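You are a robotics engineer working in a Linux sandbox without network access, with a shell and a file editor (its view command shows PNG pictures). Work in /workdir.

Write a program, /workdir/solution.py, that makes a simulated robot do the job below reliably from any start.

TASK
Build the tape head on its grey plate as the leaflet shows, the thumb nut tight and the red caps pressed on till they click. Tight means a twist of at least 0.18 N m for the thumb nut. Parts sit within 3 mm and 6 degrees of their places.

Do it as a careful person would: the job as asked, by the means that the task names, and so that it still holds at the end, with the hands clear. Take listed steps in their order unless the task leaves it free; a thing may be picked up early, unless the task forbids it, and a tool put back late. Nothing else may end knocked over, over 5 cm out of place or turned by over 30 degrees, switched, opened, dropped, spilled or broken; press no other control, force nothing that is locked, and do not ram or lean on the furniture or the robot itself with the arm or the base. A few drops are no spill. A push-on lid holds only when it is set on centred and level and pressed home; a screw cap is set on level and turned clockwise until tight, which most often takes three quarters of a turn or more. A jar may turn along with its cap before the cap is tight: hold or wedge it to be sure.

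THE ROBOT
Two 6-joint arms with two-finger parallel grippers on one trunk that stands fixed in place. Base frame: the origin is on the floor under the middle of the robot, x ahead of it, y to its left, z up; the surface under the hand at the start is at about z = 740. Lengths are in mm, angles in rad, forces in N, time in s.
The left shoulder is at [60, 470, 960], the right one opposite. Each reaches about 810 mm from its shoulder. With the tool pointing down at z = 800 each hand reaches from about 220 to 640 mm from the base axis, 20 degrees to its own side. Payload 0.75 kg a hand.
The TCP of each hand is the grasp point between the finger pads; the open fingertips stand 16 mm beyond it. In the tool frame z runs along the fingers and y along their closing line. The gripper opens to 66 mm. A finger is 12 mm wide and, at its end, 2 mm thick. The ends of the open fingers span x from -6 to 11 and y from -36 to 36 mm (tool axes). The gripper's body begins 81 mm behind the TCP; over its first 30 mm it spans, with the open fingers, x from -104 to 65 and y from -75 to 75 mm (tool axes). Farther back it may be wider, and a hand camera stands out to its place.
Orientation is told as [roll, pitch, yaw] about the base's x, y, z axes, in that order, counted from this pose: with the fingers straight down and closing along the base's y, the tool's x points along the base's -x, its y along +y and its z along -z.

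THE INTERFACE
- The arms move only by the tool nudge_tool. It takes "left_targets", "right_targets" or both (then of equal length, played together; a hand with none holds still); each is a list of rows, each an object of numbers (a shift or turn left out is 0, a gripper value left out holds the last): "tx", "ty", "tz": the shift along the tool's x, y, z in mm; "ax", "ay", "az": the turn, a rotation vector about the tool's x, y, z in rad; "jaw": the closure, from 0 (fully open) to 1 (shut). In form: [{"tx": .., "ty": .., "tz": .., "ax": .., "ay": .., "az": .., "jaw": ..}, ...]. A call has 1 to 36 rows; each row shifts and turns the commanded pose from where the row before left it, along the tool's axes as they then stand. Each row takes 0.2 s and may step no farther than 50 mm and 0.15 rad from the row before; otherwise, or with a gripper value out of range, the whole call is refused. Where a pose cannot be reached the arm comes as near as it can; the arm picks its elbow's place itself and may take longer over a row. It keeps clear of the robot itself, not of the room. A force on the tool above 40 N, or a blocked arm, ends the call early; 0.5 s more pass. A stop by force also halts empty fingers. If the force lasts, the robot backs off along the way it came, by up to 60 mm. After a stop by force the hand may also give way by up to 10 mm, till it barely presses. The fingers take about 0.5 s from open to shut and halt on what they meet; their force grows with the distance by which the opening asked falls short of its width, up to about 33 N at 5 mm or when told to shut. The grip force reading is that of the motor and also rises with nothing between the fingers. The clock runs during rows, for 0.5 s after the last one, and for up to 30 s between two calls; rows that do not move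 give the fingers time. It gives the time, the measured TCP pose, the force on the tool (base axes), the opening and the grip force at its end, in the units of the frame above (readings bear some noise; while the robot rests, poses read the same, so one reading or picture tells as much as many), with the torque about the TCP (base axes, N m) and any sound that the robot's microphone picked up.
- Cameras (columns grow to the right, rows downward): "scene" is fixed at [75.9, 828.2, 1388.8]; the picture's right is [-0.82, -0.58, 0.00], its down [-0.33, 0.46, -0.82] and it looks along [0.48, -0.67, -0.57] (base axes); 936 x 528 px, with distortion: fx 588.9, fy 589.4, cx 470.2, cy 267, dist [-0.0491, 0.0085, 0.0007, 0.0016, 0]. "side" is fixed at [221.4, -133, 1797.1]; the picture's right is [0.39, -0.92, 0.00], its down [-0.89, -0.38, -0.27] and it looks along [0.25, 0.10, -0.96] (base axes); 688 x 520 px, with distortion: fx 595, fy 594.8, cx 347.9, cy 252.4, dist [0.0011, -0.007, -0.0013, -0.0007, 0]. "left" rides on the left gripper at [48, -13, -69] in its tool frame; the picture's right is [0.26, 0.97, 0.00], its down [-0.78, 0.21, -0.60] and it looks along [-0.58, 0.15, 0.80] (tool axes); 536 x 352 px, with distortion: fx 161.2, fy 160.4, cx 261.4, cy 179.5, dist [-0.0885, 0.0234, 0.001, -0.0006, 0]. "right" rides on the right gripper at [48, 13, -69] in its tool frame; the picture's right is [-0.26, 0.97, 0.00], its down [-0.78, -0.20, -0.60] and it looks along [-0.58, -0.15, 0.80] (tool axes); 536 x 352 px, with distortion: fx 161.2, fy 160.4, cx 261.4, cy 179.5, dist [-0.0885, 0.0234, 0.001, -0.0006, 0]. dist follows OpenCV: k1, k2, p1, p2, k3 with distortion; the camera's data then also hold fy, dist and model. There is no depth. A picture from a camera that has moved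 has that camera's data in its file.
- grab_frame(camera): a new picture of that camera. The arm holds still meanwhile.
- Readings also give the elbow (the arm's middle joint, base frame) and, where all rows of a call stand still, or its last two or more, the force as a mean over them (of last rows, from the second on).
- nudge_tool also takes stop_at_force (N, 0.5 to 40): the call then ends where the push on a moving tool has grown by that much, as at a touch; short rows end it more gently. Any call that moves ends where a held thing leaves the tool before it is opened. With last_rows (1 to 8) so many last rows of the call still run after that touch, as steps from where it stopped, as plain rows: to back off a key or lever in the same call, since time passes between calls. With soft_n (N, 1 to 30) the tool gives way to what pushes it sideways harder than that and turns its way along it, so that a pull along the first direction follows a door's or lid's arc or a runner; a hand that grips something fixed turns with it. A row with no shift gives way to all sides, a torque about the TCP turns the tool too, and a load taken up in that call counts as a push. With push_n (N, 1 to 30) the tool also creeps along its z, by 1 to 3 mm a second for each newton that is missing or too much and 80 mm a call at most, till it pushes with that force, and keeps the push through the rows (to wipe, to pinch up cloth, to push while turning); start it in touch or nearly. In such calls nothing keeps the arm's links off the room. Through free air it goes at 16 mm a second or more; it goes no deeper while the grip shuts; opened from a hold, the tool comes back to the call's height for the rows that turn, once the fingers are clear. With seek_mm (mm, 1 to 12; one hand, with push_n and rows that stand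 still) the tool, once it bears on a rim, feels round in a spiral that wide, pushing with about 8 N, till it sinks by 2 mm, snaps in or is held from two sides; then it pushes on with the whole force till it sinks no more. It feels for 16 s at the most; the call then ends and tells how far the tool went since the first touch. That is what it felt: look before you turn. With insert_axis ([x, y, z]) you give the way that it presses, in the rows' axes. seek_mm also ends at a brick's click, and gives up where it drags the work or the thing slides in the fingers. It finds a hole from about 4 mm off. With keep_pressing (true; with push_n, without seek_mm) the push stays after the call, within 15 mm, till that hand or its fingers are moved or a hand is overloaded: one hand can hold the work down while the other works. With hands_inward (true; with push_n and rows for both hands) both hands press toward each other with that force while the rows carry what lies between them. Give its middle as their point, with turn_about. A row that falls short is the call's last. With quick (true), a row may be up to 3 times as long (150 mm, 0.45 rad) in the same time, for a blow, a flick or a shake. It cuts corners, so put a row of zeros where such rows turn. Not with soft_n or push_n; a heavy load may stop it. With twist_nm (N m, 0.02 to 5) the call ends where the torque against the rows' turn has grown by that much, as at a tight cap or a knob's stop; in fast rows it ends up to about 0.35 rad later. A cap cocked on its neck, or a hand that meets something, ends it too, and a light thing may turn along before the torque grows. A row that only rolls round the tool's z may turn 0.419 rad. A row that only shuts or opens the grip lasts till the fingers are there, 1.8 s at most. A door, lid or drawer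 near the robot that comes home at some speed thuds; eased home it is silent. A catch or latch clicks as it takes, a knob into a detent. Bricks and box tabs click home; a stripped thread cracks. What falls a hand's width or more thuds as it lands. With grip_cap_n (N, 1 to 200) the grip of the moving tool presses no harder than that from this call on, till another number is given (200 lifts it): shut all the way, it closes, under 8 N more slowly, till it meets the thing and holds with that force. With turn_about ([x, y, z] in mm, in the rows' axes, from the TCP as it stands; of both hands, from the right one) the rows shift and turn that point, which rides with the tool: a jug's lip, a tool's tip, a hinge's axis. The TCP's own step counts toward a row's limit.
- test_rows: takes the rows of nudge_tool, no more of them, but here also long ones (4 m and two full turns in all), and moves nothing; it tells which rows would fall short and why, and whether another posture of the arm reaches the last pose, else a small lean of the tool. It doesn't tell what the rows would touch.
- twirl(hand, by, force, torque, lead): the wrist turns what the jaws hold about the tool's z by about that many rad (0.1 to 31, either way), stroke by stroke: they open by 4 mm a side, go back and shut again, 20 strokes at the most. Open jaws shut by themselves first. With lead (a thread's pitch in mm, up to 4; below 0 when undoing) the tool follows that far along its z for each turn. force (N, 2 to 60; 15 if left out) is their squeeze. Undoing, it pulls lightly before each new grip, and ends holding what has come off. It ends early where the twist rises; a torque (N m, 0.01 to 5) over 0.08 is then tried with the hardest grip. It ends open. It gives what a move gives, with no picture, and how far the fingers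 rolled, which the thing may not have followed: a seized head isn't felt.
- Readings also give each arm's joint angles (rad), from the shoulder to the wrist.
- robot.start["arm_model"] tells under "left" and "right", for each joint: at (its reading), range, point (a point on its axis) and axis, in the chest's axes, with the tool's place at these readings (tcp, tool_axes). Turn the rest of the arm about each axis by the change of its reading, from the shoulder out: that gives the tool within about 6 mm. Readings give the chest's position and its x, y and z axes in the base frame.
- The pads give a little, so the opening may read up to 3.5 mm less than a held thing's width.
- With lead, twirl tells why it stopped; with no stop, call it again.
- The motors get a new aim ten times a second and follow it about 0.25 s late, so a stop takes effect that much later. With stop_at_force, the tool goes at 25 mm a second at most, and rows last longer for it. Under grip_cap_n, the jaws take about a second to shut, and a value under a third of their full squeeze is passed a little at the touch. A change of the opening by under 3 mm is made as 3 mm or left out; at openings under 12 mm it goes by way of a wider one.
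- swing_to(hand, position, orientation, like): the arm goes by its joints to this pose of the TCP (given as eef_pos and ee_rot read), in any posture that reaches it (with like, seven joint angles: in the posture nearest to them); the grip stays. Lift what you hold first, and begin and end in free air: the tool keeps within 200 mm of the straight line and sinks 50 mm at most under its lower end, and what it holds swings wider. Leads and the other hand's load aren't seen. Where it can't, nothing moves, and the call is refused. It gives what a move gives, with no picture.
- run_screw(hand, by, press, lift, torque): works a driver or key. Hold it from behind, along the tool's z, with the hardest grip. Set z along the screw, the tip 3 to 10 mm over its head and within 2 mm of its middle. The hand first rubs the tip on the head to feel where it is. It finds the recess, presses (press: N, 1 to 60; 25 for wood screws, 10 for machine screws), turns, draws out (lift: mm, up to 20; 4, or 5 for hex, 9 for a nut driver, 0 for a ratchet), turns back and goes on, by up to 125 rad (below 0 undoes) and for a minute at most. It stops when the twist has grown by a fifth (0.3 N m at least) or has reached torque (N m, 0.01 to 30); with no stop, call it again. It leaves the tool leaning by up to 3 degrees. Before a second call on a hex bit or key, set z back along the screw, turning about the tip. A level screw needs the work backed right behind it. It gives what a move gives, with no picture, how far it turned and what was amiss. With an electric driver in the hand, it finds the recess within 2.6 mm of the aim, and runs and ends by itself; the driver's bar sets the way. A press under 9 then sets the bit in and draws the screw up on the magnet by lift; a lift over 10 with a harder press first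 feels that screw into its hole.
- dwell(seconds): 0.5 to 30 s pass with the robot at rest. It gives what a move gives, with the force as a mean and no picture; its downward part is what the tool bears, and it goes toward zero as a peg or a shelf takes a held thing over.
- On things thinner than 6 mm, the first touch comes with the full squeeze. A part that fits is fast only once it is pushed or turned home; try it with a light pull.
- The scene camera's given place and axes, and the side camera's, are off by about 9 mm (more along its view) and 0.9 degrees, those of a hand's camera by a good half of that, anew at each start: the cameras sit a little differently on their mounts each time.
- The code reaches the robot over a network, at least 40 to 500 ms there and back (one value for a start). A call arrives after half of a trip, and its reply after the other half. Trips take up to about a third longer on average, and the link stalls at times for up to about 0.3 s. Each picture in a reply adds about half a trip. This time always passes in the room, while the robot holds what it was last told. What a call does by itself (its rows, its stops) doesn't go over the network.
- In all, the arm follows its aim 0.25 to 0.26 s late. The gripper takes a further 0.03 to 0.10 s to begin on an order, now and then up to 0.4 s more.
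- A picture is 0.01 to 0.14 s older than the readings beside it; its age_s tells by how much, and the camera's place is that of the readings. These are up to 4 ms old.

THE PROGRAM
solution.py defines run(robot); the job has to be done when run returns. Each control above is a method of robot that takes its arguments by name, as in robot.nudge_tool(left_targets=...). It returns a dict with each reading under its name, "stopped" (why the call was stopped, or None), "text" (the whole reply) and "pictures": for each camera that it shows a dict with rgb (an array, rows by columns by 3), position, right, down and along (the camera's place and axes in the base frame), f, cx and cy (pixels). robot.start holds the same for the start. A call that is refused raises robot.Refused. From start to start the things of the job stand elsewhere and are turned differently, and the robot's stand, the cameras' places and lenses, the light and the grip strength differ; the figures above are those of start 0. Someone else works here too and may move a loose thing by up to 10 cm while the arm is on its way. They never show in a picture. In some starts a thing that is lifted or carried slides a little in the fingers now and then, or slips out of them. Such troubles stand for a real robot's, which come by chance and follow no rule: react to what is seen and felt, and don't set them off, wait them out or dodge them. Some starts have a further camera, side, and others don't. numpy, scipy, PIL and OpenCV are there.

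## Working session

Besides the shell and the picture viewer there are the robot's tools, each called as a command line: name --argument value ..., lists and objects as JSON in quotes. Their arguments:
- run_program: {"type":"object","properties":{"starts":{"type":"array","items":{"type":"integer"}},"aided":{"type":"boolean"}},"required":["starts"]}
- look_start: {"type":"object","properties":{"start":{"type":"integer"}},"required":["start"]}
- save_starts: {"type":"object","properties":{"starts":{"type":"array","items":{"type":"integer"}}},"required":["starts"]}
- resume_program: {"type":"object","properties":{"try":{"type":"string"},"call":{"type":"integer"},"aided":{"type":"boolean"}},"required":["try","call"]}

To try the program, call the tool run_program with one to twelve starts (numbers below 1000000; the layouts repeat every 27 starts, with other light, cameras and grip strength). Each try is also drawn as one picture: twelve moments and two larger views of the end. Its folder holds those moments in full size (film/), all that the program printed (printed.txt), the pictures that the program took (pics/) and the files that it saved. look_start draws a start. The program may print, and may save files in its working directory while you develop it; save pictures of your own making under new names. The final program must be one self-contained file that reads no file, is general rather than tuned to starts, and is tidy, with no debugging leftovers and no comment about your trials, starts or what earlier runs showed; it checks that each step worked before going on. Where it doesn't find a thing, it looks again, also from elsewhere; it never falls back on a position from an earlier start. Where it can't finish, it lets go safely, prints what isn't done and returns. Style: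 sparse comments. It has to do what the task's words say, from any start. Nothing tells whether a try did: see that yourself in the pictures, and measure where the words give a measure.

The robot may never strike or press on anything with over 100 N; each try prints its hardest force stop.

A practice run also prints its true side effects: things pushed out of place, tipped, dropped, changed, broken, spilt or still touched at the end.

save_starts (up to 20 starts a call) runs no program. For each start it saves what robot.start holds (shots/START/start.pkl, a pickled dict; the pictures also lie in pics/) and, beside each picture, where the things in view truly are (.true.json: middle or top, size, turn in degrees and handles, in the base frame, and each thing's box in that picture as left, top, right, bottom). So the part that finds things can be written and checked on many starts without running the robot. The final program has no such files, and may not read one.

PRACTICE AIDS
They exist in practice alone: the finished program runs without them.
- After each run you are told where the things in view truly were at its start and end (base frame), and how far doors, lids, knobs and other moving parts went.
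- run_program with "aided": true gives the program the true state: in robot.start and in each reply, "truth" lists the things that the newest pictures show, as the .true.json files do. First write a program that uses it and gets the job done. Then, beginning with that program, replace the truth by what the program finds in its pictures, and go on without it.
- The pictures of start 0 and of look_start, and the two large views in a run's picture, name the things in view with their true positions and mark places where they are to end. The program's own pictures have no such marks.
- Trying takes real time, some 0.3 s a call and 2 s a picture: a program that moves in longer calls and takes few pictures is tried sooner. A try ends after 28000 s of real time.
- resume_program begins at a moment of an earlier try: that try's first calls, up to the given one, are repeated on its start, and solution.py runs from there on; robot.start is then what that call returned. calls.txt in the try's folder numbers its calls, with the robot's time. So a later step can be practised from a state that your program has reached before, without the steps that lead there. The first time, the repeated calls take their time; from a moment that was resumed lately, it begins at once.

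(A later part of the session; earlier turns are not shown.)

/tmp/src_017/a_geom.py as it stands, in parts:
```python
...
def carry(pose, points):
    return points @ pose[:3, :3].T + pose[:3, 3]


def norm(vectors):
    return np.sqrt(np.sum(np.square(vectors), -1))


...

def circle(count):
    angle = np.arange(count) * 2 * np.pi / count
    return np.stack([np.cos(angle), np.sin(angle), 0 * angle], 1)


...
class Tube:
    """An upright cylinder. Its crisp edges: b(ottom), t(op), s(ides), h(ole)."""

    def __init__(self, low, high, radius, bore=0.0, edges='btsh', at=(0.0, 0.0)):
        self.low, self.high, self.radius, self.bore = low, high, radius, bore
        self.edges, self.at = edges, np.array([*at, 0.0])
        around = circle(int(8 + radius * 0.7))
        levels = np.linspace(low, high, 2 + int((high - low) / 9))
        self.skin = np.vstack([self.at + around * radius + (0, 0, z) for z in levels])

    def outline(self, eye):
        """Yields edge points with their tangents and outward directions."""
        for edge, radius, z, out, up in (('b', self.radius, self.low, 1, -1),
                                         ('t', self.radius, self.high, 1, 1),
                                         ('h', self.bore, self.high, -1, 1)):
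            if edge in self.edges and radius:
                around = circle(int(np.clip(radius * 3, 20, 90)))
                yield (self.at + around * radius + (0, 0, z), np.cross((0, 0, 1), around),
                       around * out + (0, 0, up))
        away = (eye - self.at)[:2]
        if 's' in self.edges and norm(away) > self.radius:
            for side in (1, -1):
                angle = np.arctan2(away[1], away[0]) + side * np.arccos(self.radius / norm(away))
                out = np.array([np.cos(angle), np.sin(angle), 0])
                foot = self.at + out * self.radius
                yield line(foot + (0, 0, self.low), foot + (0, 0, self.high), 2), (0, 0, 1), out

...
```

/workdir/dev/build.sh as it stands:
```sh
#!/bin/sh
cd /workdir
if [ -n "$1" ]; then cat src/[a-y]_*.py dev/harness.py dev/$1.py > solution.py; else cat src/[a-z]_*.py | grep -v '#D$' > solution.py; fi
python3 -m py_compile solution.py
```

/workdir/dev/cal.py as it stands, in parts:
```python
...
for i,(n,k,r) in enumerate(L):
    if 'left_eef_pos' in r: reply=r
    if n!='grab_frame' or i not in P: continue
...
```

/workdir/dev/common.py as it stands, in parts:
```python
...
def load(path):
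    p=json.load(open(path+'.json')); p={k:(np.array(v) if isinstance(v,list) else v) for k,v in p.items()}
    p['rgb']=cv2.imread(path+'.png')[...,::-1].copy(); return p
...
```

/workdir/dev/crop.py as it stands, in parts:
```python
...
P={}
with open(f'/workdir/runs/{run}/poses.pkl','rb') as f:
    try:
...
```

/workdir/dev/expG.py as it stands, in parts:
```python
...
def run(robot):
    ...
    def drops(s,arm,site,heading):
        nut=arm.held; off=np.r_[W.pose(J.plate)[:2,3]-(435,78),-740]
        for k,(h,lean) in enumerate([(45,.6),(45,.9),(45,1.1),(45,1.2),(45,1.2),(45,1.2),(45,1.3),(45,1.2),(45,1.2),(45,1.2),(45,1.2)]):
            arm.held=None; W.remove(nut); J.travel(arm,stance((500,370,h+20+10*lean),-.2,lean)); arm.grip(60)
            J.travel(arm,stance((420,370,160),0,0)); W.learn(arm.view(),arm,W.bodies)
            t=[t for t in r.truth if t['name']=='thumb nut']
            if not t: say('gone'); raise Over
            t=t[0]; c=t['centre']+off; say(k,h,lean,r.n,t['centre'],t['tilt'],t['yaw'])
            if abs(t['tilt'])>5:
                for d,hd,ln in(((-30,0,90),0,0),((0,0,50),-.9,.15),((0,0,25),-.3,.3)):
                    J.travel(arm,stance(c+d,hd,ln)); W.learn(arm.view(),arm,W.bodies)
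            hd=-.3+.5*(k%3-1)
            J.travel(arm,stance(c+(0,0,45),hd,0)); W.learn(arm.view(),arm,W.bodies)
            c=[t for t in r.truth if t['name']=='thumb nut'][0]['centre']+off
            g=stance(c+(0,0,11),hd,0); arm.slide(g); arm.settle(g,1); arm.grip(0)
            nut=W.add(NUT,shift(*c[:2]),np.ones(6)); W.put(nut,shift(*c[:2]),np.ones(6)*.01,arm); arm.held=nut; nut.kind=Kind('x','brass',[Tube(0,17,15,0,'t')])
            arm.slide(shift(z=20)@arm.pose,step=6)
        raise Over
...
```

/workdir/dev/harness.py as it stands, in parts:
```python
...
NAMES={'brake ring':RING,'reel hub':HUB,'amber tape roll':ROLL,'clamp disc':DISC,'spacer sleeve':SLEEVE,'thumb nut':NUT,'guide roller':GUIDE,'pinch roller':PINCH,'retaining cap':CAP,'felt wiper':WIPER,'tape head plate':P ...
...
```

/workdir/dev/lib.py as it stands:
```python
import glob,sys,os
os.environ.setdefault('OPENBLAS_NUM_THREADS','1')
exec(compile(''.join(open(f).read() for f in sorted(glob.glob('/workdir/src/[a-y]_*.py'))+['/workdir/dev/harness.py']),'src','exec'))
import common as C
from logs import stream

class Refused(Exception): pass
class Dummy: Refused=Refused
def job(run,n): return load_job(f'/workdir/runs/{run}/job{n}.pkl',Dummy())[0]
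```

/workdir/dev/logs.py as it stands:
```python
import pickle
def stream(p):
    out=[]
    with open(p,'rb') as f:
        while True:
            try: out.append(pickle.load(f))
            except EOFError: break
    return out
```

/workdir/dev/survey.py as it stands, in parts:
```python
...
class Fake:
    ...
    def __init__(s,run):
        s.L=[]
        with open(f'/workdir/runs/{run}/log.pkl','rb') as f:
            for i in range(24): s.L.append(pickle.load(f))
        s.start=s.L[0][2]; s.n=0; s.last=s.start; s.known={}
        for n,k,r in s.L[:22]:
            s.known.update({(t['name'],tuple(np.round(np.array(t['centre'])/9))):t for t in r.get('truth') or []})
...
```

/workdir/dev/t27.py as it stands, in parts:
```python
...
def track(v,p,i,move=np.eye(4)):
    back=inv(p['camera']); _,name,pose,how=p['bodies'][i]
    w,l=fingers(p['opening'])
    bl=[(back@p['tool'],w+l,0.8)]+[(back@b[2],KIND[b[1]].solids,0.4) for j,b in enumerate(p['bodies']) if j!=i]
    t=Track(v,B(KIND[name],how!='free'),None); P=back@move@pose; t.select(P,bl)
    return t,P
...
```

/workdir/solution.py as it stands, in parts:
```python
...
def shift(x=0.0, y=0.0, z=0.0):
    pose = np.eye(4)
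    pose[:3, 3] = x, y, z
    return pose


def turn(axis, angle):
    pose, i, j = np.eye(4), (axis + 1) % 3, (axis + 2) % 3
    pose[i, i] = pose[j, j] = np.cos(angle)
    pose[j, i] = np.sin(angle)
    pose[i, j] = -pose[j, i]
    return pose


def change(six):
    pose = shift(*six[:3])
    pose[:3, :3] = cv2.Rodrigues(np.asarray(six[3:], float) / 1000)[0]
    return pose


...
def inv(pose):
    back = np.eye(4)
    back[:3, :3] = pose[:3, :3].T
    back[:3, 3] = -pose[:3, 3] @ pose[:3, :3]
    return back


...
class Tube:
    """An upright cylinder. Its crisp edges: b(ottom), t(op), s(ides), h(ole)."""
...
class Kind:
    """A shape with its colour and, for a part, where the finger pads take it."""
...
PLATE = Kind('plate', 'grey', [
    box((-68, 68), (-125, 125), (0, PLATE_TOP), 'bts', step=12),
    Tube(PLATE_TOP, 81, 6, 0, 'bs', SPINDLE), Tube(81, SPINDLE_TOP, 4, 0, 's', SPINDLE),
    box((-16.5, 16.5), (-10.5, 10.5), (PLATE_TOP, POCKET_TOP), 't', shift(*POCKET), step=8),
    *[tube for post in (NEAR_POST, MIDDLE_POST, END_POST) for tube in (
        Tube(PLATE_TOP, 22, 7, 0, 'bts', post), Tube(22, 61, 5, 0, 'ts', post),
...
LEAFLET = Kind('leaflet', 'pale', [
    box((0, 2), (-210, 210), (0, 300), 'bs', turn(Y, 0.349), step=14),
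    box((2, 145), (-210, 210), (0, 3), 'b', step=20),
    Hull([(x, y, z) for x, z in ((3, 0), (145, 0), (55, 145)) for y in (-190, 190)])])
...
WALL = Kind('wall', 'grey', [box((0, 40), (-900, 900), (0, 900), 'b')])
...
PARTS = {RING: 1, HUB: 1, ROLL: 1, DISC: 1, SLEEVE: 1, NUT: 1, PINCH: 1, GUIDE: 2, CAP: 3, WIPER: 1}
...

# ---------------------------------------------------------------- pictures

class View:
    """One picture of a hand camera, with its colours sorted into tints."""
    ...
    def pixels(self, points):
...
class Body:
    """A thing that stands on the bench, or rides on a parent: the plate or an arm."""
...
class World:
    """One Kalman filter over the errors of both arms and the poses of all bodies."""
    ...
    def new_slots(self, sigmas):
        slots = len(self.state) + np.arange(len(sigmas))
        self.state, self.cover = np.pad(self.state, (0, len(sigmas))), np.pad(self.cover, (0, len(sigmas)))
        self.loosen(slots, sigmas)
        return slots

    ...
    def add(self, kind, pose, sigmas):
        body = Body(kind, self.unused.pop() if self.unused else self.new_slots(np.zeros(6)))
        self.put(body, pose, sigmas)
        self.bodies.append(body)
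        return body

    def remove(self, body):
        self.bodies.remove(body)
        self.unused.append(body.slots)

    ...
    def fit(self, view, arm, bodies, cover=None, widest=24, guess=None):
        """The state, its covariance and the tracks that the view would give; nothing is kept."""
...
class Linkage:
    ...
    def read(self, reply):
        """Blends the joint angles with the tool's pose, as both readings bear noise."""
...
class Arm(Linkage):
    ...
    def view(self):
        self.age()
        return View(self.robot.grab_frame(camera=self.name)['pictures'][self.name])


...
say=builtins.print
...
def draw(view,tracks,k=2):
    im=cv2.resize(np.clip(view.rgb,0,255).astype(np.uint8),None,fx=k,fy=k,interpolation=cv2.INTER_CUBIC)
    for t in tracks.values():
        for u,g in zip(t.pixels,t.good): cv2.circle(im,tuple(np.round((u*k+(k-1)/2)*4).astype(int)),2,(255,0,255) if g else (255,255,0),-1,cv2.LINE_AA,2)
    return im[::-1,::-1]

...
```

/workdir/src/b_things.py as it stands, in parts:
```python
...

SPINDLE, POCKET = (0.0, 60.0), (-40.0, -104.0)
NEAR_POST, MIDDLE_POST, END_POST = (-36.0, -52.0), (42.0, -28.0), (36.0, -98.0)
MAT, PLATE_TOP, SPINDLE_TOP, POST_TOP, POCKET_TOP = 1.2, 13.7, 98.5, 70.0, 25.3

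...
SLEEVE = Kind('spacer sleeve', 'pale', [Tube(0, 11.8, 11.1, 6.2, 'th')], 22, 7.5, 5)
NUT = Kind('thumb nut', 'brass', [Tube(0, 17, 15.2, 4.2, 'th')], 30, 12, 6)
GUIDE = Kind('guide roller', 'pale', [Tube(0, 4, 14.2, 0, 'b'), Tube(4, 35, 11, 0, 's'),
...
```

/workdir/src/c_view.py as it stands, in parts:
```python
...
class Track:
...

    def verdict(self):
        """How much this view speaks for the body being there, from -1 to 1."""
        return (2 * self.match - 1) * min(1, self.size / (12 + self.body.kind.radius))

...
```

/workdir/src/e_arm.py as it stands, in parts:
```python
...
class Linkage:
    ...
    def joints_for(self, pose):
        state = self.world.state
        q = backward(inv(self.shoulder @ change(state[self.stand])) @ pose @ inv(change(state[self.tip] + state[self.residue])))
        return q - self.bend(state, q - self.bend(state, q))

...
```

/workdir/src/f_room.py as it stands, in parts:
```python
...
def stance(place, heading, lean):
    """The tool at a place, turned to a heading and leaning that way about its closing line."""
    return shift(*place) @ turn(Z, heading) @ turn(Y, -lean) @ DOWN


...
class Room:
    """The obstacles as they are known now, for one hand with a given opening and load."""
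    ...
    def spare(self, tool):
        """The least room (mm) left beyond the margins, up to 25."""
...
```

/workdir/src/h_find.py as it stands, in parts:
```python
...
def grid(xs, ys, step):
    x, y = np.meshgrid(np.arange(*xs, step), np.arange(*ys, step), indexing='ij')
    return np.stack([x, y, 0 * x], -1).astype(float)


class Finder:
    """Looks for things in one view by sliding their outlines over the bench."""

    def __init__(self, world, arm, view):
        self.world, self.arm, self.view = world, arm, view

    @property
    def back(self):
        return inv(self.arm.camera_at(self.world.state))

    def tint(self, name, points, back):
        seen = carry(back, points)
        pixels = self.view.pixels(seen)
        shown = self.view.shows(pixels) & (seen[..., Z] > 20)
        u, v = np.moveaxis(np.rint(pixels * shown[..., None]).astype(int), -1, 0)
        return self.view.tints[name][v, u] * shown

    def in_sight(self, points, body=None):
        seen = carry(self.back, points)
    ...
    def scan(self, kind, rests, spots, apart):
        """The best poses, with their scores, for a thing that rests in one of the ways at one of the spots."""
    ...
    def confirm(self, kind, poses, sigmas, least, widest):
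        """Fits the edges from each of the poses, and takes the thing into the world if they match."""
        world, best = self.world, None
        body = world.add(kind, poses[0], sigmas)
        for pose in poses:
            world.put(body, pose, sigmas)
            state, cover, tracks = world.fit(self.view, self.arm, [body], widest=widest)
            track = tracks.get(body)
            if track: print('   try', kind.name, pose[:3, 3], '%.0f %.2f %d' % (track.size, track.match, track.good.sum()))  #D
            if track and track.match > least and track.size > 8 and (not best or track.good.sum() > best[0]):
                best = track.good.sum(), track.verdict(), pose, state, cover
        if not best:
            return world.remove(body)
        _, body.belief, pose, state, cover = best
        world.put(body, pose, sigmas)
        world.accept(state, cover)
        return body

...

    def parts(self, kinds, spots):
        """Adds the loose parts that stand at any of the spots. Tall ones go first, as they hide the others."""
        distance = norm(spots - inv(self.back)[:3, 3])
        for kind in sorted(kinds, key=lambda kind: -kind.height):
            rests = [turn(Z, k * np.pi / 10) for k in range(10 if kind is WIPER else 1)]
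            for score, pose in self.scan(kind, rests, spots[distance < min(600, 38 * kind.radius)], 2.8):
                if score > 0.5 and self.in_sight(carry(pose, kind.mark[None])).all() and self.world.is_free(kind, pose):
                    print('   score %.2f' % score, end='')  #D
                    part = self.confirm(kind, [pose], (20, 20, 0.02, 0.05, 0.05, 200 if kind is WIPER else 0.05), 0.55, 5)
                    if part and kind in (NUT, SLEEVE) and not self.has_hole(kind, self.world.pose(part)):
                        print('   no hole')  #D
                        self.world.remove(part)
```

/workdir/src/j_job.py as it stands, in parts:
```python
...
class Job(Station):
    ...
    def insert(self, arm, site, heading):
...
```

resume_program --try "022_start122" --call 200 --aided true

```text
start 122: the program ran to its end; ended at 449 s after 37 calls; force stops 0; side effects: th nut is still touched; picture: runs/024_start122/film.png
truly, at the start (base frame, mm): brake ring middle [346.0, 444.0, 745.0], turned 29.0 degrees; reel hub middle [378.0, 318.0, 757.0], turned 82.0 degrees; amber tape roll middle [609.0, 423.0, 755.0], turned 53.0 degrees; clamp disc middle [542.0, -322.0, 748.0], turned -32.0 degrees; spacer sleeve middle [408.0, -260.0, 746.0], turned 170.0 degrees; guide roller middle [433.0, -171.0, 759.0], turned 23.0 degrees; pinch roller middle [321.0, -110.0, 759.0], turned 61.0 degrees; guide roller middle [312.0, 116.0, 759.0], turned 92.0 degrees; felt wiper middle [294.0, -231.0, 763.0], turned -42.0 degrees; thumb nut middle [380.0, -114.0, 748.0], turned -52.0 degrees; retaining cap middle [519.0, -217.0, 747.0], turned -163.0 degrees; retaining cap middle [646.0, -248.0, 747.0], turned 78.0 degrees;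 retaining cap middle [368.0, -192.0, 747.0], turned 9.0 degrees; tape head plate middle [435.0, 78.0, 789.0], turned -90.0 degrees; leaflet middle [611.0, 78.0, 883.0], turned -90.0 degrees; red plug middle [219.0, -434.0, 746.0], turned -90.0 degrees
truly, at the end (base frame, mm): reel hub middle [435.0, 138.0, 781.0], turned 64.0 degrees; amber tape roll middle [435.0, 138.0, 783.0], turned 63.0 degrees; clamp disc middle [435.0, 138.0, 806.0], turned 53.0 degrees; spacer sleeve middle [435.0, 138.0, 820.0], turned 152.0 degrees; guide roller middle [433.0, -171.0, 759.0], turned 23.0 degrees; pinch roller middle [321.0, -110.0, 759.0], turned 61.0 degrees; guide roller middle [312.0, 116.0, 759.0], turned 92.0 degrees; felt wiper middle [294.0, -231.0, 763.0], turned -42.0 degrees; thumb nut middle [307.0, 20.0, 766.0], turned -19.0 degrees; retaining cap middle [519.0, -217.0, 747.0], turned -163.0 degrees; retaining cap middle [646.0, -248.0, 747.0], turned 78.0 degrees; retaining cap middle [368.0, -192.0, 747.0], turned 9.0 degrees; tape head plate middle [435.0, 78.0, 789.0], turned -90.0 degrees; red plug middle [219.0, -434.0, 746.0], turned -90.0 degrees; red plug middle [219.0, -466.0, 746.0], turned -90.0 degrees; red lead middle [333.0, -450.0, 743.0]
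Retry('there is no clear way')
```

```bash
cd /workdir && python3 - <<'E'
import sys; sys.path.insert(0,'dev')
from lib import *
J=job('022_start122',200); L=J.arms[0]; room=Room(J.world,L,30)
for p in ((430,370),(480,400),(520,450)):
  for hd in (-1.4,-.9,.9,1.4):
    print(p,hd,[(ln,L.joints_for(stance((*p,70),hd,ln))[3:].round(1).tolist(),round(room.spare(stance((*p,70),hd,ln)))) for ln in (.6,1.2)])
E
```

```text
(430, 370) -1.4 [(0.6, [-0.9, 0.8, 2.1], 25), (1.2, [-1.4, 1.3, 2.7], 21)]
(430, 370) -0.9 [(0.6, [-1.3, 0.5, 2.0], 25), (1.2, [-2.0, 1.2, 2.9], 21)]
(430, 370) 0.9 [(0.6, [0.9, 0.8, -2.2], 25), (1.2, [1.3, 1.3, -2.8], 21)]
(430, 370) 1.4 [(0.6, [0.6, 1.1, -2.4], 25), (1.2, [0.9, 1.6, -2.7], 5)]
(480, 400) -1.4 [(0.6, [-0.8, 0.9, 2.0], 25), (1.2, [-1.3, 1.3, 2.5], 21)]
(480, 400) -0.9 [(0.6, [-1.1, 0.6, 1.8], 25), (1.2, [-1.9, 1.1, 2.8], 21)]
(480, 400) 0.9 [(0.6, [0.9, 0.8, -2.1], 25), (1.2, [1.4, 1.3, -2.7], 21)]
(480, 400) 1.4 [(0.6, [0.6, 1.1, -2.3], 25), (1.2, [1.0, 1.6, -2.6], 17)]
(520, 450) -1.4 [(0.6, [-0.7, 1.1, 2.0], 25), (1.2, [-1.2, 1.4, 2.4], 21)]
(520, 450) -0.9 [(0.6, [-1.0, 0.7, 1.8], 25), (1.2, [-1.7, 1.1, 2.6], 21)]
(520, 450) 0.9 [(0.6, [0.9, 0.8, -1.9], 25), (1.2, [1.6, 1.2, -2.7], 21)]
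(520, 450) 1.4 [(0.6, [0.7, 1.1, -2.2], 25), (1.2, [1.1, 1.5, -2.5], 19)]
```

```bash
cd /workdir && sed -i 's/stance((500,370,h+20+10\*lean),-.2,lean)/stance((490,430,h+10+10*lean),-1.4,lean)/; s/(420,370,160)/(420,420,160)/' dev/expG.py && sh dev/build.sh expG
```

```text
(no output)
```

resume_program --try "022_start122" --call 200 --aided true

```text
start 122: the program ran to its end; ended at 780 s after 154 calls; force stops 0; side effects: th nut is still touched; picture: runs/025_start122/film.png
truly, at the start (base frame, mm): brake ring middle [346.0, 444.0, 745.0], turned 29.0 degrees; reel hub middle [378.0, 318.0, 757.0], turned 82.0 degrees; amber tape roll middle [609.0, 423.0, 755.0], turned 53.0 degrees; clamp disc middle [542.0, -322.0, 748.0], turned -32.0 degrees; spacer sleeve middle [408.0, -260.0, 746.0], turned 170.0 degrees; guide roller middle [433.0, -171.0, 759.0], turned 23.0 degrees; pinch roller middle [321.0, -110.0, 759.0], turned 61.0 degrees; guide roller middle [312.0, 116.0, 759.0], turned 92.0 degrees; felt wiper middle [294.0, -231.0, 763.0], turned -42.0 degrees; thumb nut middle [380.0, -114.0, 748.0], turned -52.0 degrees; retaining cap middle [519.0, -217.0, 747.0], turned -163.0 degrees; retaining cap middle [646.0, -248.0, 747.0], turned 78.0 degrees; retaining cap middle [368.0, -192.0, 747.0], turned 9.0 degrees; tape head plate middle [435.0, 78.0, 789.0], turned -90.0 degrees; leaflet middle [611.0, 78.0, 883.0], turned -90.0 degrees; red plug middle [219.0, -434.0, 746.0], turned -90.0 degrees
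truly, at the end (base frame, mm): reel hub middle [435.0, 138.0, 781.0], turned 64.0 degrees; amber tape roll middle [435.0, 138.0, 783.0], turned 63.0 degrees; clamp disc middle [435.0, 138.0, 806.0], turned 53.0 degrees; spacer sleeve middle [435.0, 138.0, 820.0], turned 152.0 degrees; guide roller middle [433.0, -171.0, 759.0], turned 23.0 degrees; pinch roller middle [321.0, -110.0, 759.0], turned 61.0 degrees; guide roller middle [312.0, 116.0, 759.0], turned 92.0 degrees; felt wiper middle [294.0, -231.0, 763.0], turned -42.0 degrees; thumb nut middle [487.0, 407.0, 768.0], turned 112.0 degrees; retaining cap middle [519.0, -217.0, 747.0], turned -163.0 degrees; retaining cap middle [646.0, -248.0, 747.0], turned 78.0 degrees; retaining cap middle [368.0, -192.0, 747.0], turned 9.0 degrees; red plug middle [219.0, -434.0, 746.0], turned -90.0 degrees; red plug middle [219.0, -466.0, 746.0], turned -90.0 degrees; red lead middle [333.0, -450.0, 743.0]; purple plug middle [219.0, -499.0, 746.0], turned -90.0 degrees
0 45 0.6 236 [490.0, 419.0, 748.0] 0 -39.0
1 45 0.9 247 [488.0, 408.0, 748.0] 0 -44.0
2 45 1.1 257 [489.0, 409.0, 748.0] 0 -106.0
3 45 1.2 269 [490.0, 406.0, 748.0] 0 158.0
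4 45 1.2 280 [491.0, 405.0, 748.0] 0 117.0
5 45 1.2 290 [489.0, 405.0, 748.0] 0 52.0
6 45 1.3 300 [492.0, 404.0, 748.0] 0 -37.0
7 45 1.2 314 [490.0, 406.0, 748.0] 0 -54.0
8 45 1.2 327 [489.0, 403.0, 748.0] 0 -115.0
9 45 1.2 338 [492.0, 406.0, 748.0] 0 149.0
10 45 1.2 348 [489.0, 407.0, 748.0] 0 112.0
Over()
```

```bash
cd /workdir && cat >> dev/lib.py <<'E'

KINDS={k.name:k for k in (*PARTS,PLATE,LEAFLET,WALL)}
class Fixed(Linkage):
    def camera_at(s,state): return s.cam0@change(state[s.free])
    def pose_at(s,state,q=None): return s.camera_at(state)@inv(s.cam0)@s.tool0
def poses(run):
    P={}
    with open(f'/workdir/runs/{run}/poses.pkl','rb') as f:
        try:
            while True: p=pickle.load(f); P[p['n']]=p
        except EOFError: pass
    return P
def scenes(run,ns=None,skip=()):
    """yields n, world, arm, view, truth (in the world's frame) for logged looks"""
    P=poses(run); reply=None; off=np.array([0,0,-740.]); n0=None
    with open(f'/workdir/runs/{run}/log.pkl','rb') as f:
        src=open(f'/workdir/runs/{run}/solution.py').read(); i=int(src.split('\nN0=')[1].split()[0]) if '\nN0=' in src else 0; i-=1
        while True:
            try: n,k,r=pickle.load(f)
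            except EOFError: return
            i+=1
            if 'left_eef_pos' in r: reply=r
            if n!='grab_frame' or i not in P: continue
            p=P[i]; pl=[b[2] for b in p['bodies'] if b[1]=='plate']; tp=[x for x in r.get('truth') or [] if x['name']=='tape head plate']
            if pl and tp: off=np.r_[pl[0][:2,3]-tp[0]['centre'][:2],-740]
            if ns is not None and i not in ns:
                if i>max(ns): return
                continue
            W=World(); A=Fixed(W,k['camera']); A.read(reply); A.free=A.slots=W.new_slots([.3,.3,.3,1,1,1]); A.cam0=p['camera']; A.tool0=p['tool']
            for _,name,pose,how in p['bodies']:
                if name in KINDS and name not in skip: b=W.add(KINDS[name],pose,np.full(6,.05)); b.how=how
            yield i,W,A,View(r['pictures'][k['camera']]),[{**t,'c':t['centre']+off} for t in r.get('truth') or []]
E
cat > dev/t52.py <<'E'
import sys; sys.path.insert(0,'/workdir/dev')
from lib import *
import lib; lib.print=lambda *a,**k:None
S=list(scenes('022_start128',{252,255,346,349,271,274,267},skip=('thumb nut',)))
for hb,rb in((3,10),(4,9),(4,10),(4,11),(5,9),(5,10),(5,11),(6,10)):
    K=Kind('thumb nut','brass',[Tube(hb,17,15.2,4.2,'btsh'),Tube(0,hb,rb,4.2,'bs')]); out=[]
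    for n,W,A,V,T in S:
        if n not in(346,349,252,255): continue
        t=[t for t in T if t['name']=='thumb nut'][0]
        pose=shift(*t['c'][:2],17)@turn(X,np.pi) if t['tilt']>90 else shift(*t['c'][:2])
        b=W.add(K,pose,(3,3,.3,.05,.05,.05)); b.parent=Body(None,W.new_slots(np.full(6,.001)))
        st,co,tr=W.fit(V,A,[b],widest=5); t=tr[b]; out.append('%d: %d/%d %.2f'%(n,t.good.sum(),t.count,t.match)); W.remove(b)
        if (hb,rb)==(4,10): 
            im=draw(V,tr,6); u=(np.array([V.columns,V.rows])-t.pixels.mean(0))*6; cv2.imwrite(f'/tmp/n{n}.png',cv2.getRectSubPix(np.ascontiguousarray(im[...,::-1]),(400,400),tuple(map(float,u))))
    say(hb,rb,out)
cv2.imwrite('/tmp/m.png',np.hstack([cv2.imread(f'/tmp/n{n}.png') for n in (252,255,346,349)]))
E
python3 dev/t52.py
```

```text
3 10 ['252: 85/100 0.77', '255: 71/100 0.64', '346: 70/118 0.61', '349: 53/114 0.43']
4 9 ['252: 84/98 0.81', '255: 70/98 0.65', '346: 85/113 0.66', '349: 72/109 0.71']
4 10 ['252: 84/98 0.81', '255: 70/98 0.65', '346: 77/116 0.64', '349: 78/111 0.80']
4 11 ['252: 84/98 0.81', '255: 70/98 0.65', '346: 88/119 0.68', '349: 64/114 0.67']
5 9 ['252: 91/98 0.93', '255: 73/98 0.69', '346: 84/113 0.68', '349: 86/108 0.92']
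5 10 ['252: 91/98 0.93', '255: 73/98 0.69', '346: 85/116 0.71', '349: 84/111 0.84']
5 11 ['252: 91/98 0.93', '255: 73/98 0.69', '346: 81/119 0.65', '349: 83/114 0.86']
6 10 ['252: 88/96 0.93', '255: 74/96 0.71', '346: 86/116 0.69', '349: 79/111 0.80']
```

View /tmp/m.png

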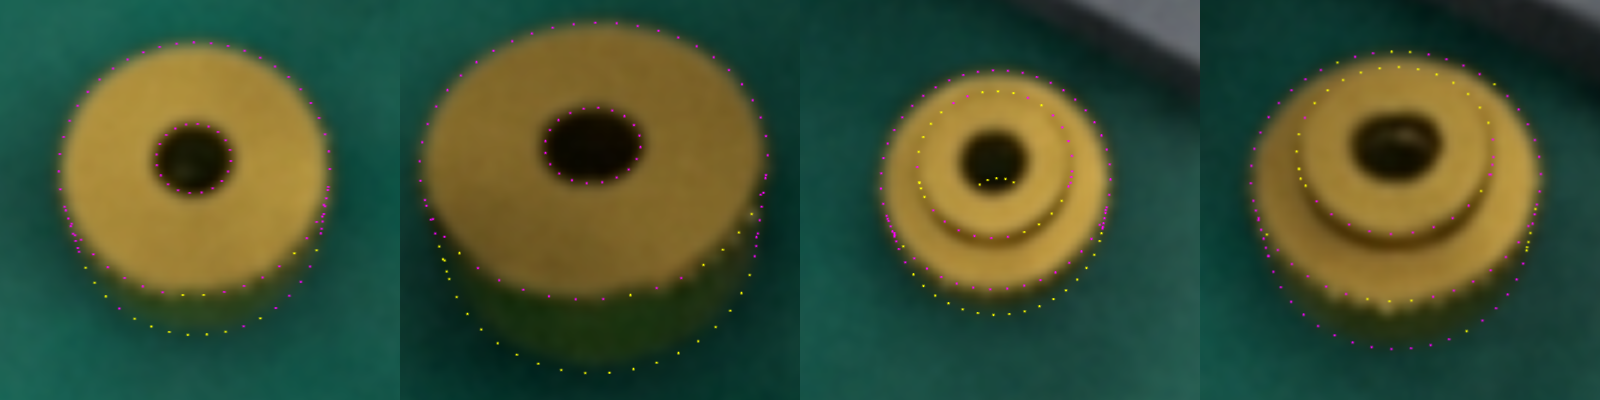

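```bash
cd /workdir && cp -r src /tmp/src_022 && python3 - <<'E'
p='src/a_geom.py'; s=open(p).read()
s=s.replace('''"""An upright cylinder. Its crisp edges: b(ottom), t(op), s(ides), h(ole)."""''','''"""An upright cylinder. Its crisp edges: b(ottom), t(op), s(ides), h(ole), u(nderside, seen from below)."""''')
s=s.replace('''        for edge, radius, z, out, up in (('b', self.radius, self.low, 1, -1),
                                         ('t', self.radius, self.high, 1, 1),
                                         ('h', self.bore, self.high, -1, 1)):
            if edge in self.edges and radius:
''','''        for edge, radius, z, out, up in (('b', self.radius, self.low, 1, -1), ('t', self.radius, self.high, 1, 1),
                                         ('h', self.bore, self.high, -1, 1), ('u', self.radius, self.low, 1, -1),
                                         ('u', self.bore, self.low, -1, -1)):
            if edge in self.edges and radius and (edge != 'u' or eye[Z] < z):
''')
s=s.replace('''def circle(count):''','''def tilt_of(pose):
    return np.arccos(np.clip(pose[Z, Z], -1, 1))


def circle(count):''')
open(p,'w').write(s)
p='src/b_things.py'; s=open(p).read()
s=s.replace("[Tube(0, 17, 15.2, 4.2, 'th')], 30, 12, 6)","[Tube(5, 17, 15.2, 4.2, 'thu'), Tube(0, 5, 9.5, 4.2, 'u')], 30, 12, 6)")
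s=s.replace('''

SPINDLE, POCKET =''','''
    def resting(self, tilt, heading=0.0):
        """The pose with its top tilted toward heading, its middle over the origin and its lowest point on the ground."""
        pose = turn(Z, heading) @ turn(Y, tilt) @ shift(z=-self.height / 2)
        return shift(z=-carry(pose, self.skin)[:, Z].min()) @ pose


SPINDLE, POCKET =''')
open(p,'w').write(s)
p='src/h_find.py'; s=open(p).read()
s=s.replace('''    def parts(self, kinds, spots):''','''    def tumbled(self, kind, spots):
        """Adds a dropped part at one of the spots. It may stand on something, lean, lie or be upside down."""
        tilts = (0.2, 0.45, 0.7) if kind.radius > 20 else (0.4, 0.8, 1.2, 1.6) + (2, 2.5, np.pi) * (kind is NUT)
        rests = [np.eye(4)] + [kind.resting(tilt, heading) for tilt in tilts for heading in np.arange(8) * np.pi / 4]
        for score, pose in self.scan(kind, rests, spots, 2.8)[:2]:
            x, y, _ = carry(pose, np.array([0, 0, kind.height / 2]))
            spot = shift(*spots[norm(spots[:, :2] - (x, y)).argmin()])
            print('   tumbled', score, spot[:3, 3])  #D
            part = self.confirm(kind, [spot @ rest for rest in rests], (4, 4, 4, 150, 150, 0.05), 0.55, 7)
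            if part:
                return part

    def parts(self, kinds, spots):''')
open(p,'w').write(s)
E
cat > dev/t53.py <<'E'
"""t53.py RUN NAME n..: the tumbled finder on logged looks"""
import sys; sys.path.insert(0,'/workdir/dev')
from lib import *
import lib
if not os.environ.get('V'): lib.print=lambda *a,**k:None
run,name=sys.argv[1:3]; K=NAMES[name]; tiles=[]
for n,W,A,V,T in scenes(run,set(map(int,sys.argv[3:])),skip=(K.name,)):
    t=min([t for t in T if t['name']==name],key=lambda t:norm(t['c']-A.tool0[:3,3])); x,y=t['c'][:2]; t0=time.time()
    F=Finder(W,A,V); b=F.tumbled(K,grid((x-100,x+100),(y-100,y+100),3).reshape(-1,3))
    if not b: say(n,'none',t['tilt']); continue
    P=W.pose(b); tr=W.fit(V,A,[b],widest=2)[2]; k=tr[b]
    say(n,'true tilt',t['tilt'],'found %.0f dir %.0f'%(np.degrees(tilt_of(P)),np.degrees(np.arctan2(P[1,2],P[0,2]))),'centre err',carry(P,np.array([0,0,K.height/2]))-t['c'],'%d/%d %.2f'%(k.good.sum(),k.count,k.match),'%.1fs'%(time.time()-t0))
    z=max(2,int(90/(np.ptp(k.pixels,axis=0).max()/2.4+1e-9))); z=min(z,8); im=draw(V,tr,z); u=(np.array([V.columns,V.rows])-k.pixels.mean(0))*z; tiles.append(cv2.getRectSubPix(np.ascontiguousarray(im[...,::-1]),(320,320),tuple(map(float,u))))
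while len(tiles)%4: tiles.append(np.zeros_like(tiles[0]))
cv2.imwrite('/tmp/m.png',np.vstack([np.hstack(tiles[i:i+4]) for i in range(0,len(tiles),4)]))
E
python3 dev/t53.py 022_start128 "thumb nut" 252 255 267 271 274 343 346 349
```

```text
252 true tilt 0 found 180 dir -154 centre err [-2.35  0.82  4.22] 72/104 0.90 1.6s
255 true tilt 0 found 0 dir 170 centre err [-2.85  0.51 -0.01] 59/65 0.97 1.7s
267 true tilt 46 found 46 dir -173 centre err [-3.01  1.09  1.43] 57/59 1.00 1.4s
271 true tilt 46 found 137 dir 4 centre err [-5.86 -0.18  2.36] 78/103 0.94 1.5s
274 true tilt 46 found 137 dir 5 centre err [-5.64 -0.47  2.5 ] 69/99 0.75 1.5s
343 true tilt 180 found 139 dir 52 centre err [-0.38 -2.84  3.93] 89/133 0.65 1.7s
346 true tilt 180 found 179 dir -76 centre err [ 3.09  0.02 -0.75] 85/107 0.76 1.7s
349 true tilt 180 found 172 dir -49 centre err [ 2.83  0.71 -0.14] 76/107 0.86 1.6s
```

View /tmp/m.png

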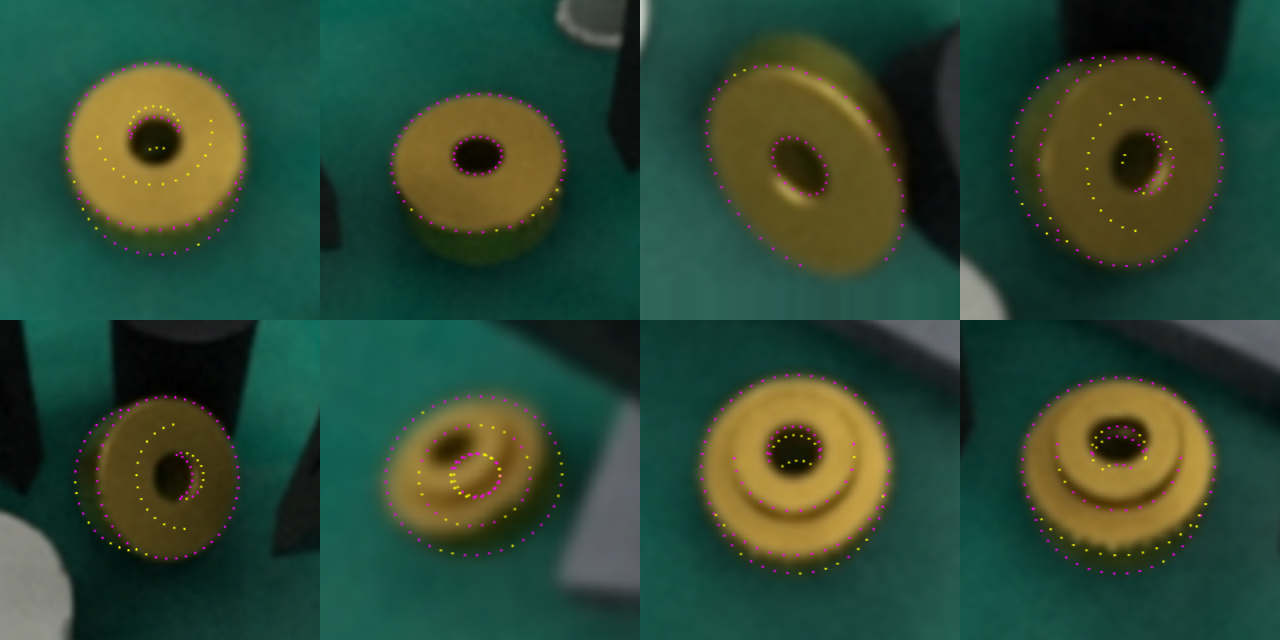

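```bash
cd /workdir && python3 - <<'E'
p='src/a_geom.py'; s=open(p).read()
s=s.replace('''"""An upright cylinder. Its crisp edges: b(ottom), t(op), s(ides), h(ole), u(nderside, seen from below)."""''','''"""An upright cylinder. Its crisp edges: b(ottom), t(op), s(ides), h(ole); and from below u(nderside), o(pening)."""''')
s=s.replace('''        for edge, radius, z, out, up in (('b', self.radius, self.low, 1, -1), ('t', self.radius, self.high, 1, 1),
                                         ('h', self.bore, self.high, -1, 1), ('u', self.radius, self.low, 1, -1),
                                         ('u', self.bore, self.low, -1, -1)):
            if edge in self.edges and radius and (edge != 'u' or eye[Z] < z):
''','''        for edge, out, up in (('b', 1, -1), ('t', 1, 1), ('h', -1, 1), ('u', 1, -1), ('o', -1, -1)):
            radius, z = self.radius if out > 0 else self.bore, self.high if up > 0 else self.low
            if edge in self.edges and radius and (edge in 'bt' or up * (eye[Z] - z) > 0):
''')
open(p,'w').write(s)
p='src/b_things.py'; s=open(p).read()
s=s.replace("Tube(0, 5, 9.5, 4.2, 'u')]","Tube(0, 5, 9.5, 4.2, 'uo')]")
open(p,'w').write(s)
p='src/h_find.py'; s=open(p).read()
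s=s.replace('''            if track and track.match > least and track.size > 8 and (not best or track.good.sum() > best[0]):
                best = track.good.sum(), track.verdict(), pose, state, cover
''','''            if track and track.match > least and track.size > 8 and (not best or track.merit > best[0]):
                best = track.merit, track.verdict(), pose, state, cover
''').replace("track.size, track.match, track.good.sum()))  #D","track.size, track.match, track.merit), np.degrees(tilt_of(body.pose_at(state))).round())  #D")
open(p,'w').write(s)
p='src/c_view.py'; s=open(p).read()
s=s.replace('''    def verdict(self):''','''    @property
    def merit(self):
        return np.where(self.good, 1, -1.5).sum()

    def verdict(self):''')
open(p,'w').write(s)
E
python3 dev/t53.py 022_start128 "thumb nut" 252 255 267 271 274 343 346 349; V=1 python3 dev/t53.py 022_start128 "thumb nut" 346 | awk '{print $(NF-1),$NF}' | sort -rn | uniq | head -20 | tr '\n' ';'; echo; V=1 python3 dev/t53.py 022_start128 "thumb nut" 271 | awk '{print $(NF-1),$NF}' | sort -rn | uniq| head -20 | tr '\n' ';'
```

```text
252 true tilt 0 found 179 dir -158 centre err [-2.32  0.83  4.22] 59/92 0.86 1.5s
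255 true tilt 0 found 0 dir 170 centre err [-2.85  0.51 -0.01] 59/65 0.97 1.7s
267 true tilt 46 found 46 dir -173 centre err [-3.01  1.09  1.43] 57/59 1.00 1.7s
271 true tilt 46 found 48 dir -174 centre err [-3.14  0.89  1.27] 63/65 1.00 1.3s
274 true tilt 46 found 44 dir -174 centre err [-2.46  0.08 -0.93] 64/65 1.00 1.3s
343 true tilt 180 found 180 dir -34 centre err [ 1.66 -0.1   1.97] 84/95 0.68 1.4s
346 true tilt 180 found 178 dir -92 centre err [ 3.03  0.06 -0.42] 80/94 0.75 1.8s
349 true tilt 180 found 172 dir -51 centre err [ 2.84  0.77 -0.17] 67/92 0.85 1.8s
65 178.0;63 179.0;61 178.0;60 179.0;59 179.0;57 179.0;56 179.0;55 180.0;27 3.0;16 153.0;12 8.0;12 12.0;10 9.0;10 13.0;10 10.0;8 156.0;0.75 1.8s;0. ];-1 153.0;-2 40.0;
62 48.0;60 46.0;44 44.0;22 134.0;10 41.0;5 24.0;5 137.0;2 25.0;2 19.0;1.00 1.2s;0. ];-10 7.0;-13 144.0;-17 47.0;-22 17.0;-24 118.0;-24 117.0;-25 174.0;-25 173.0;-25 123.0;
```

```bash
cd /workdir && V=1 python3 dev/t53.py 022_start128 "thumb nut" 252 | head -20
```

```text
   tumbled 0.9998145 [ 456.95 -147.58    0.  ]
   try thumb nut [ 456.95 -147.58    0.  ] 37 0.03 -72 1.0
   try thumb nut [ 453.64 -147.58    3.7 ] 31 0.00 -87 17.0
   try thumb nut [ 454.61 -149.92    3.7 ] 32 0.03 -75 20.0
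   try thumb nut [ 456.95 -150.89    3.7 ] 32 0.28 -57 29.0
   try thumb nut [ 459.29 -149.92    3.7 ] 37 0.03 -82 22.0
   try thumb nut [ 460.26 -147.58    3.7 ] 53 0.05 -82 26.0
   try thumb nut [ 459.29 -145.24    3.7 ] 66 0.16 -70 28.0
   try thumb nut [ 456.95 -144.27    3.7 ] 37 0.06 -72 23.0
   try thumb nut [ 454.61 -145.24    3.7 ] 33 0.03 -87 23.0
   try thumb nut [ 450.86 -147.58    7.42] 23 0.00 -87 46.0
   try thumb nut [ 452.64 -151.89    7.42] 22 0.34 -57 51.0
   try thumb nut [ 456.95 -153.68    7.42] 26 0.33 -60 48.0
   try thumb nut [ 461.27 -151.89    7.42] 33 0.04 -80 44.0
   try thumb nut [ 463.05 -147.58    7.42] 38 0.66 -2 54.0
   try thumb nut [ 461.27 -143.27    7.42] 42 0.11 -82 46.0
   try thumb nut [ 456.95 -141.48    7.42] 34 0.27 -60 50.0
   try thumb nut [ 452.64 -143.27    7.42] 26 0.29 -65 54.0
   try thumb nut [ 449.03 -147.58   12.36] 32 0.05 -87 70.0
   try thumb nut [ 451.35 -153.18   12.36] 35 0.20 -64 67.0
```

```bash
cd /workdir && python3 - <<'E'
p='src/h_find.py'; s=open(p).read()
a=s.index("        for score, pose in self.scan(kind, rests, spots, 2.8)[:2]:\n            x, y, _"); b=s.index("    def parts(self")
s=s[:a]+'''        poses = [pose for rest in rests for score, pose in self.scan(kind, [rest], spots, 2.8)[:2] if score > 0.4]
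        return self.confirm(kind, poses, (4, 4, 4, 150, 150, 0.05), 0.55, 7) if poses else None

'''+s[b:]
open(p,'w').write(s)
E
python3 dev/t53.py 022_start128 "thumb nut" 252 255 267 271 274 343 346 349; grep -n "look\|TROUB\|PLAN" runs/022_start124/debug.txt | sed -n '34,70p' | cut -c1-100
```

```text
252 true tilt 0 found 4 dir -15 centre err [-3.98  0.4   1.33] 62/65 1.00 1.6s
255 true tilt 0 found 0 dir 170 centre err [-2.85  0.51 -0.01] 59/65 0.97 1.6s
267 true tilt 46 found 46 dir -173 centre err [-3.01  1.09  1.43] 57/59 1.00 1.5s
271 true tilt 46 found 46 dir -174 centre err [-2.66  0.35 -0.38] 63/65 0.97 1.6s
274 true tilt 46 found 43 dir -175 centre err [-2.05 -0.27 -1.34] 65/65 1.00 1.2s
343 true tilt 180 found 1 dir 104 centre err [-0.57 -3.01  0.31] 52/65 1.00 1.5s
346 true tilt 180 found 179 dir -69 centre err [ 3.21 -0.24 -1.23] 81/93 0.79 1.6s
349 true tilt 180 found 2 dir 15 centre err [ 2.74  0.67 -4.34] 46/65 0.97 1.3s
156:125 look left [-0.11 -0.13 -0.22  0.58 -0.73 -0.03] plate:152/0.09 leaflet:57/0.00 roller:16/0.1
161:129 look left [-0.07 -0.05 -0.1   0.09 -0.27 -0.18] plate:190/0.15 leaflet:55/0.00 sleeve:6/0.55
172:141 look left [-0.13  0.08 -0.05  0.31  0.04 -0.83] plate:190/0.26 leaflet:55/0.02 sleeve:6/0.45
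181:151 look left [ 0.06 -0.22 -0.08  0.79  0.31  1.01] plate:192/0.22 leaflet:55/0.00 sleeve:6/0.55
196:166 look left [-0.18 -0.16 -0.23  1.46 -0.41 -0.33] plate:165/0.10 leaflet:66/0.14 nut:2/1.00 hu
199:TROUBLE Retry('it is not seen in its place')
200:168 look left [ 0.24 -0.22 -0.11  3.15  2.45  2.12] plate:185/0.91 leaflet:81/0.11 wall:5/0.00 s
205:PLAN clamp disc 2.0 right 0.7 False 1.223055352611743 None 1.0127297981345424
206:172 look right [ 0.6  -1.65  1.17 -0.54 -3.61 -5.63] plate:90/0.14 leaflet:60/0.48 wall:9/0.00 d
209:TROUBLE Retry('it is not where it was')
210:174 look right [ -1.8   -1.21  -1.28   3.52  -3.69 -10.97] plate:129/0.17 leaflet:74/0.52 wall:1
211:PLAN clamp disc 2.4 right 0.8 False 1.0436255473269502 None 0.7126931963458474
212:177 look right [-0.25 -0.19 -0.    1.78 -2.62 -4.77] plate:85/0.22 leaflet:73/0.49 wall:10/0.00 
215:180 look right [ 0.39  0.55  0.5   0.71 -0.53 -2.62] plate:11/0.03 leaflet:42/0.41 wall:0/0.00 n
217:185 look right [ 0.46 -0.1   0.13 -0.89  0.13 -0.34] plate:47/0.15 leaflet:21/0.48 wall:7/0.00 n
220:187 look right [1.   0.01 0.38 0.25 2.63 0.45] plate:87/0.27 leaflet:33/0.50 wall:3/0.38 hub:17/
223:191 look right [ 0.5  -0.22  0.51  0.44  1.25  0.41] plate:89/0.10 leaflet:31/0.47 wall:3/0.20 h
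232:203 look right [ 0.35 -0.11  0.29  0.34  0.88 -0.23] plate:90/0.25 leaflet:32/0.62 wall:3/0.20 h
240:215 look right [ 0.28 -0.14  0.24  0.31  0.85 -0.14] plate:91/0.29 leaflet:31/0.73 wall:3/0.16 h
248:223 look right [ 0.19 -0.1   0.16  0.21  0.58  0.11] plate:89/0.23 leaflet:31/0.66 wall:3/0.21 h
255:TROUBLE Retry('it does not go on')
257:233 look right [ 0.13 -0.04  0.06  0.13  0.45 -0.31] plate:93/0.27 leaflet:32/0.75 wall:2/0.15 h
260:235 look right [ 0.13 -0.34 -0.28  0.6   0.1   0.12] plate:51/0.12 hub:20/0.65 roll:11/0.66 disc
263:243 look right [-0.32  0.1  -0.13  1.11 -0.42 -1.16] plate:79/0.34 leaflet:4/0.00 wall:0/0.00 hu
264:PLAN clamp disc 0.1 left 0.15 False -0.9487628737736834 None -0.726292063516459
265:247 look left [ 0.82 -0.54  0.87  1.02  1.22 -0.71] plate:182/0.42 leaflet:34/0.15 wall:4/0.00 n
267:250 look left [-0.33 -0.46  0.16 -0.13 -1.02  0.5 ] plate:228/0.29 leaflet:17/0.14 wall:0/0.00 h
268:TROUBLE Stopped('the hand does not get to its place')
269:258 look left [ 0.82 -0.19  0.25  0.6   2.03  0.43] plate:161/0.38 leaflet:63/0.19 wall:5/0.08 h
270:PLAN clamp disc 0.2 left 0.0 False -0.6419360804031113 None -0.7237259410987028
271:261 look left [ 0.53  0.05  0.57  0.58  0.4  -0.07] plate:163/0.40 leaflet:6/0.36 hub:25/0.12 ro
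272:264 look left [0. 0. 0. 0. 0. 0.] plate:184/0.26 leaflet:7/0.29 hub:29/0.16 roll:48/0.29 disc:11
274:TROUBLE Retry('it is not where it was')
275:266 look left [ 0.03  0.07 -0.06 -0.18 -0.43 -0.31] plate:129/0.43 leaflet:26/0.39 wall:5/0.00 h
277:PLAN clamp disc 0.5 left 0.3 False -0.3402084020440861 None -0.7290773425870278
278:269 look left [-0.39  0.33  0.15 -1.12 -0.12 -1.74] plate:121/0.37 hub:32/0.20 cap:39/0.11 roll:
282:272 look left [-0.69  0.43  0.65 -0.21  0.19 -2.18] plate:110/0.26 hub:45/0.15 roll:55/0.45 disc
```

```bash
cd /workdir && python3 - <<'E'
p='src/h_find.py'; s=open(p).read()
a=s.index("        tilts = (0.2, 0.45, 0.7)"); b=s.index("    def parts(self")
s=s[:a]+'''        tilts, sigmas = (0.2, 0.45, 0.7) if kind.radius > 20 else (0.4, 0.8, 1.2, 1.6), (4, 4, 4, 150, 150, 0.05)
        rests = [np.eye(4)] + [kind.resting(tilt, heading) for tilt in tilts for heading in np.arange(8) * np.pi / 4]
        poses = [pose for rest in rests for score, pose in self.scan(kind, [rest], spots, 2.8)[:2] if score > 0.4]
        part = self.confirm(kind, poses, sigmas, 0.55, 7) if poses else None
        if part and kind is NUT:
            pose = self.world.pose(part)
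            self.world.remove(part)
            return self.confirm(kind, [pose, *[pose @ shift(z=z) @ turn(X, np.pi) for z in (18, 22)]], sigmas, 0.55, 4)
        return part

'''+s[b:]
open(p,'w').write(s)
E
python3 dev/t53.py 022_start128 "thumb nut" 252 255 267 271 274 343 346 349;  python3 dev/t53.py 022_start124 "clamp disc" 243 247 250 258 261 264 266 269
```

```text
252 true tilt 0 found 1 dir -35 centre err [-3.36  0.54  0.54] 58/65 0.97 0.9s
255 true tilt 0 found 0 dir -165 centre err [-2.79  0.54 -0.08] 59/65 0.97 0.9s
267 true tilt 46 found 46 dir -172 centre err [-3.08  1.22  1.65] 59/60 1.00 0.8s
271 true tilt 46 found 46 dir -173 centre err [-2.85  0.55 -0.06] 63/65 0.97 0.9s
274 true tilt 46 found 46 dir -175 centre err [-2.57  0.34 -0.39] 64/65 1.00 0.9s
343 true tilt 180 found 179 dir -77 centre err [ 0.52 -1.66  4.02] 81/94 0.64 1.0s
346 true tilt 180 found 179 dir -69 centre err [ 3.06  0.08 -0.6 ] 78/93 0.73 1.0s
349 true tilt 180 found 179 dir -157 centre err [ 3.24  0.21 -0.07] 83/91 0.92 0.8s
243 true tilt 11 found 11 dir 89 centre err [-0.75 -0.96 -0.62] 150/202 0.92 0.5s
247 true tilt 11 found 11 dir 96 centre err [2.61 0.75 0.83] 173/189 0.95 0.9s
250 true tilt 12 found 11 dir 124 centre err [1.16 0.65 1.83] 131/174 0.86 0.8s
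258 true tilt 11 found 10 dir 96 centre err [ 3.03 -0.1   0.49] 177/197 0.94 1.2s
261 true tilt 11 found 11 dir 95 centre err [3.01 0.36 1.29] 162/182 0.99 0.9s
264 true tilt 12 found 12 dir 139 centre err [3.04 0.94 1.17] 149/163 0.98 0.9s
266 true tilt 11 found 11 dir 94 centre err [ 3.76  4.2  -0.02] 180/196 1.00 1.2s
269 true tilt 11 found 11 dir 94 centre err [3.15 6.1  1.17] 180/203 0.99 1.0s
```

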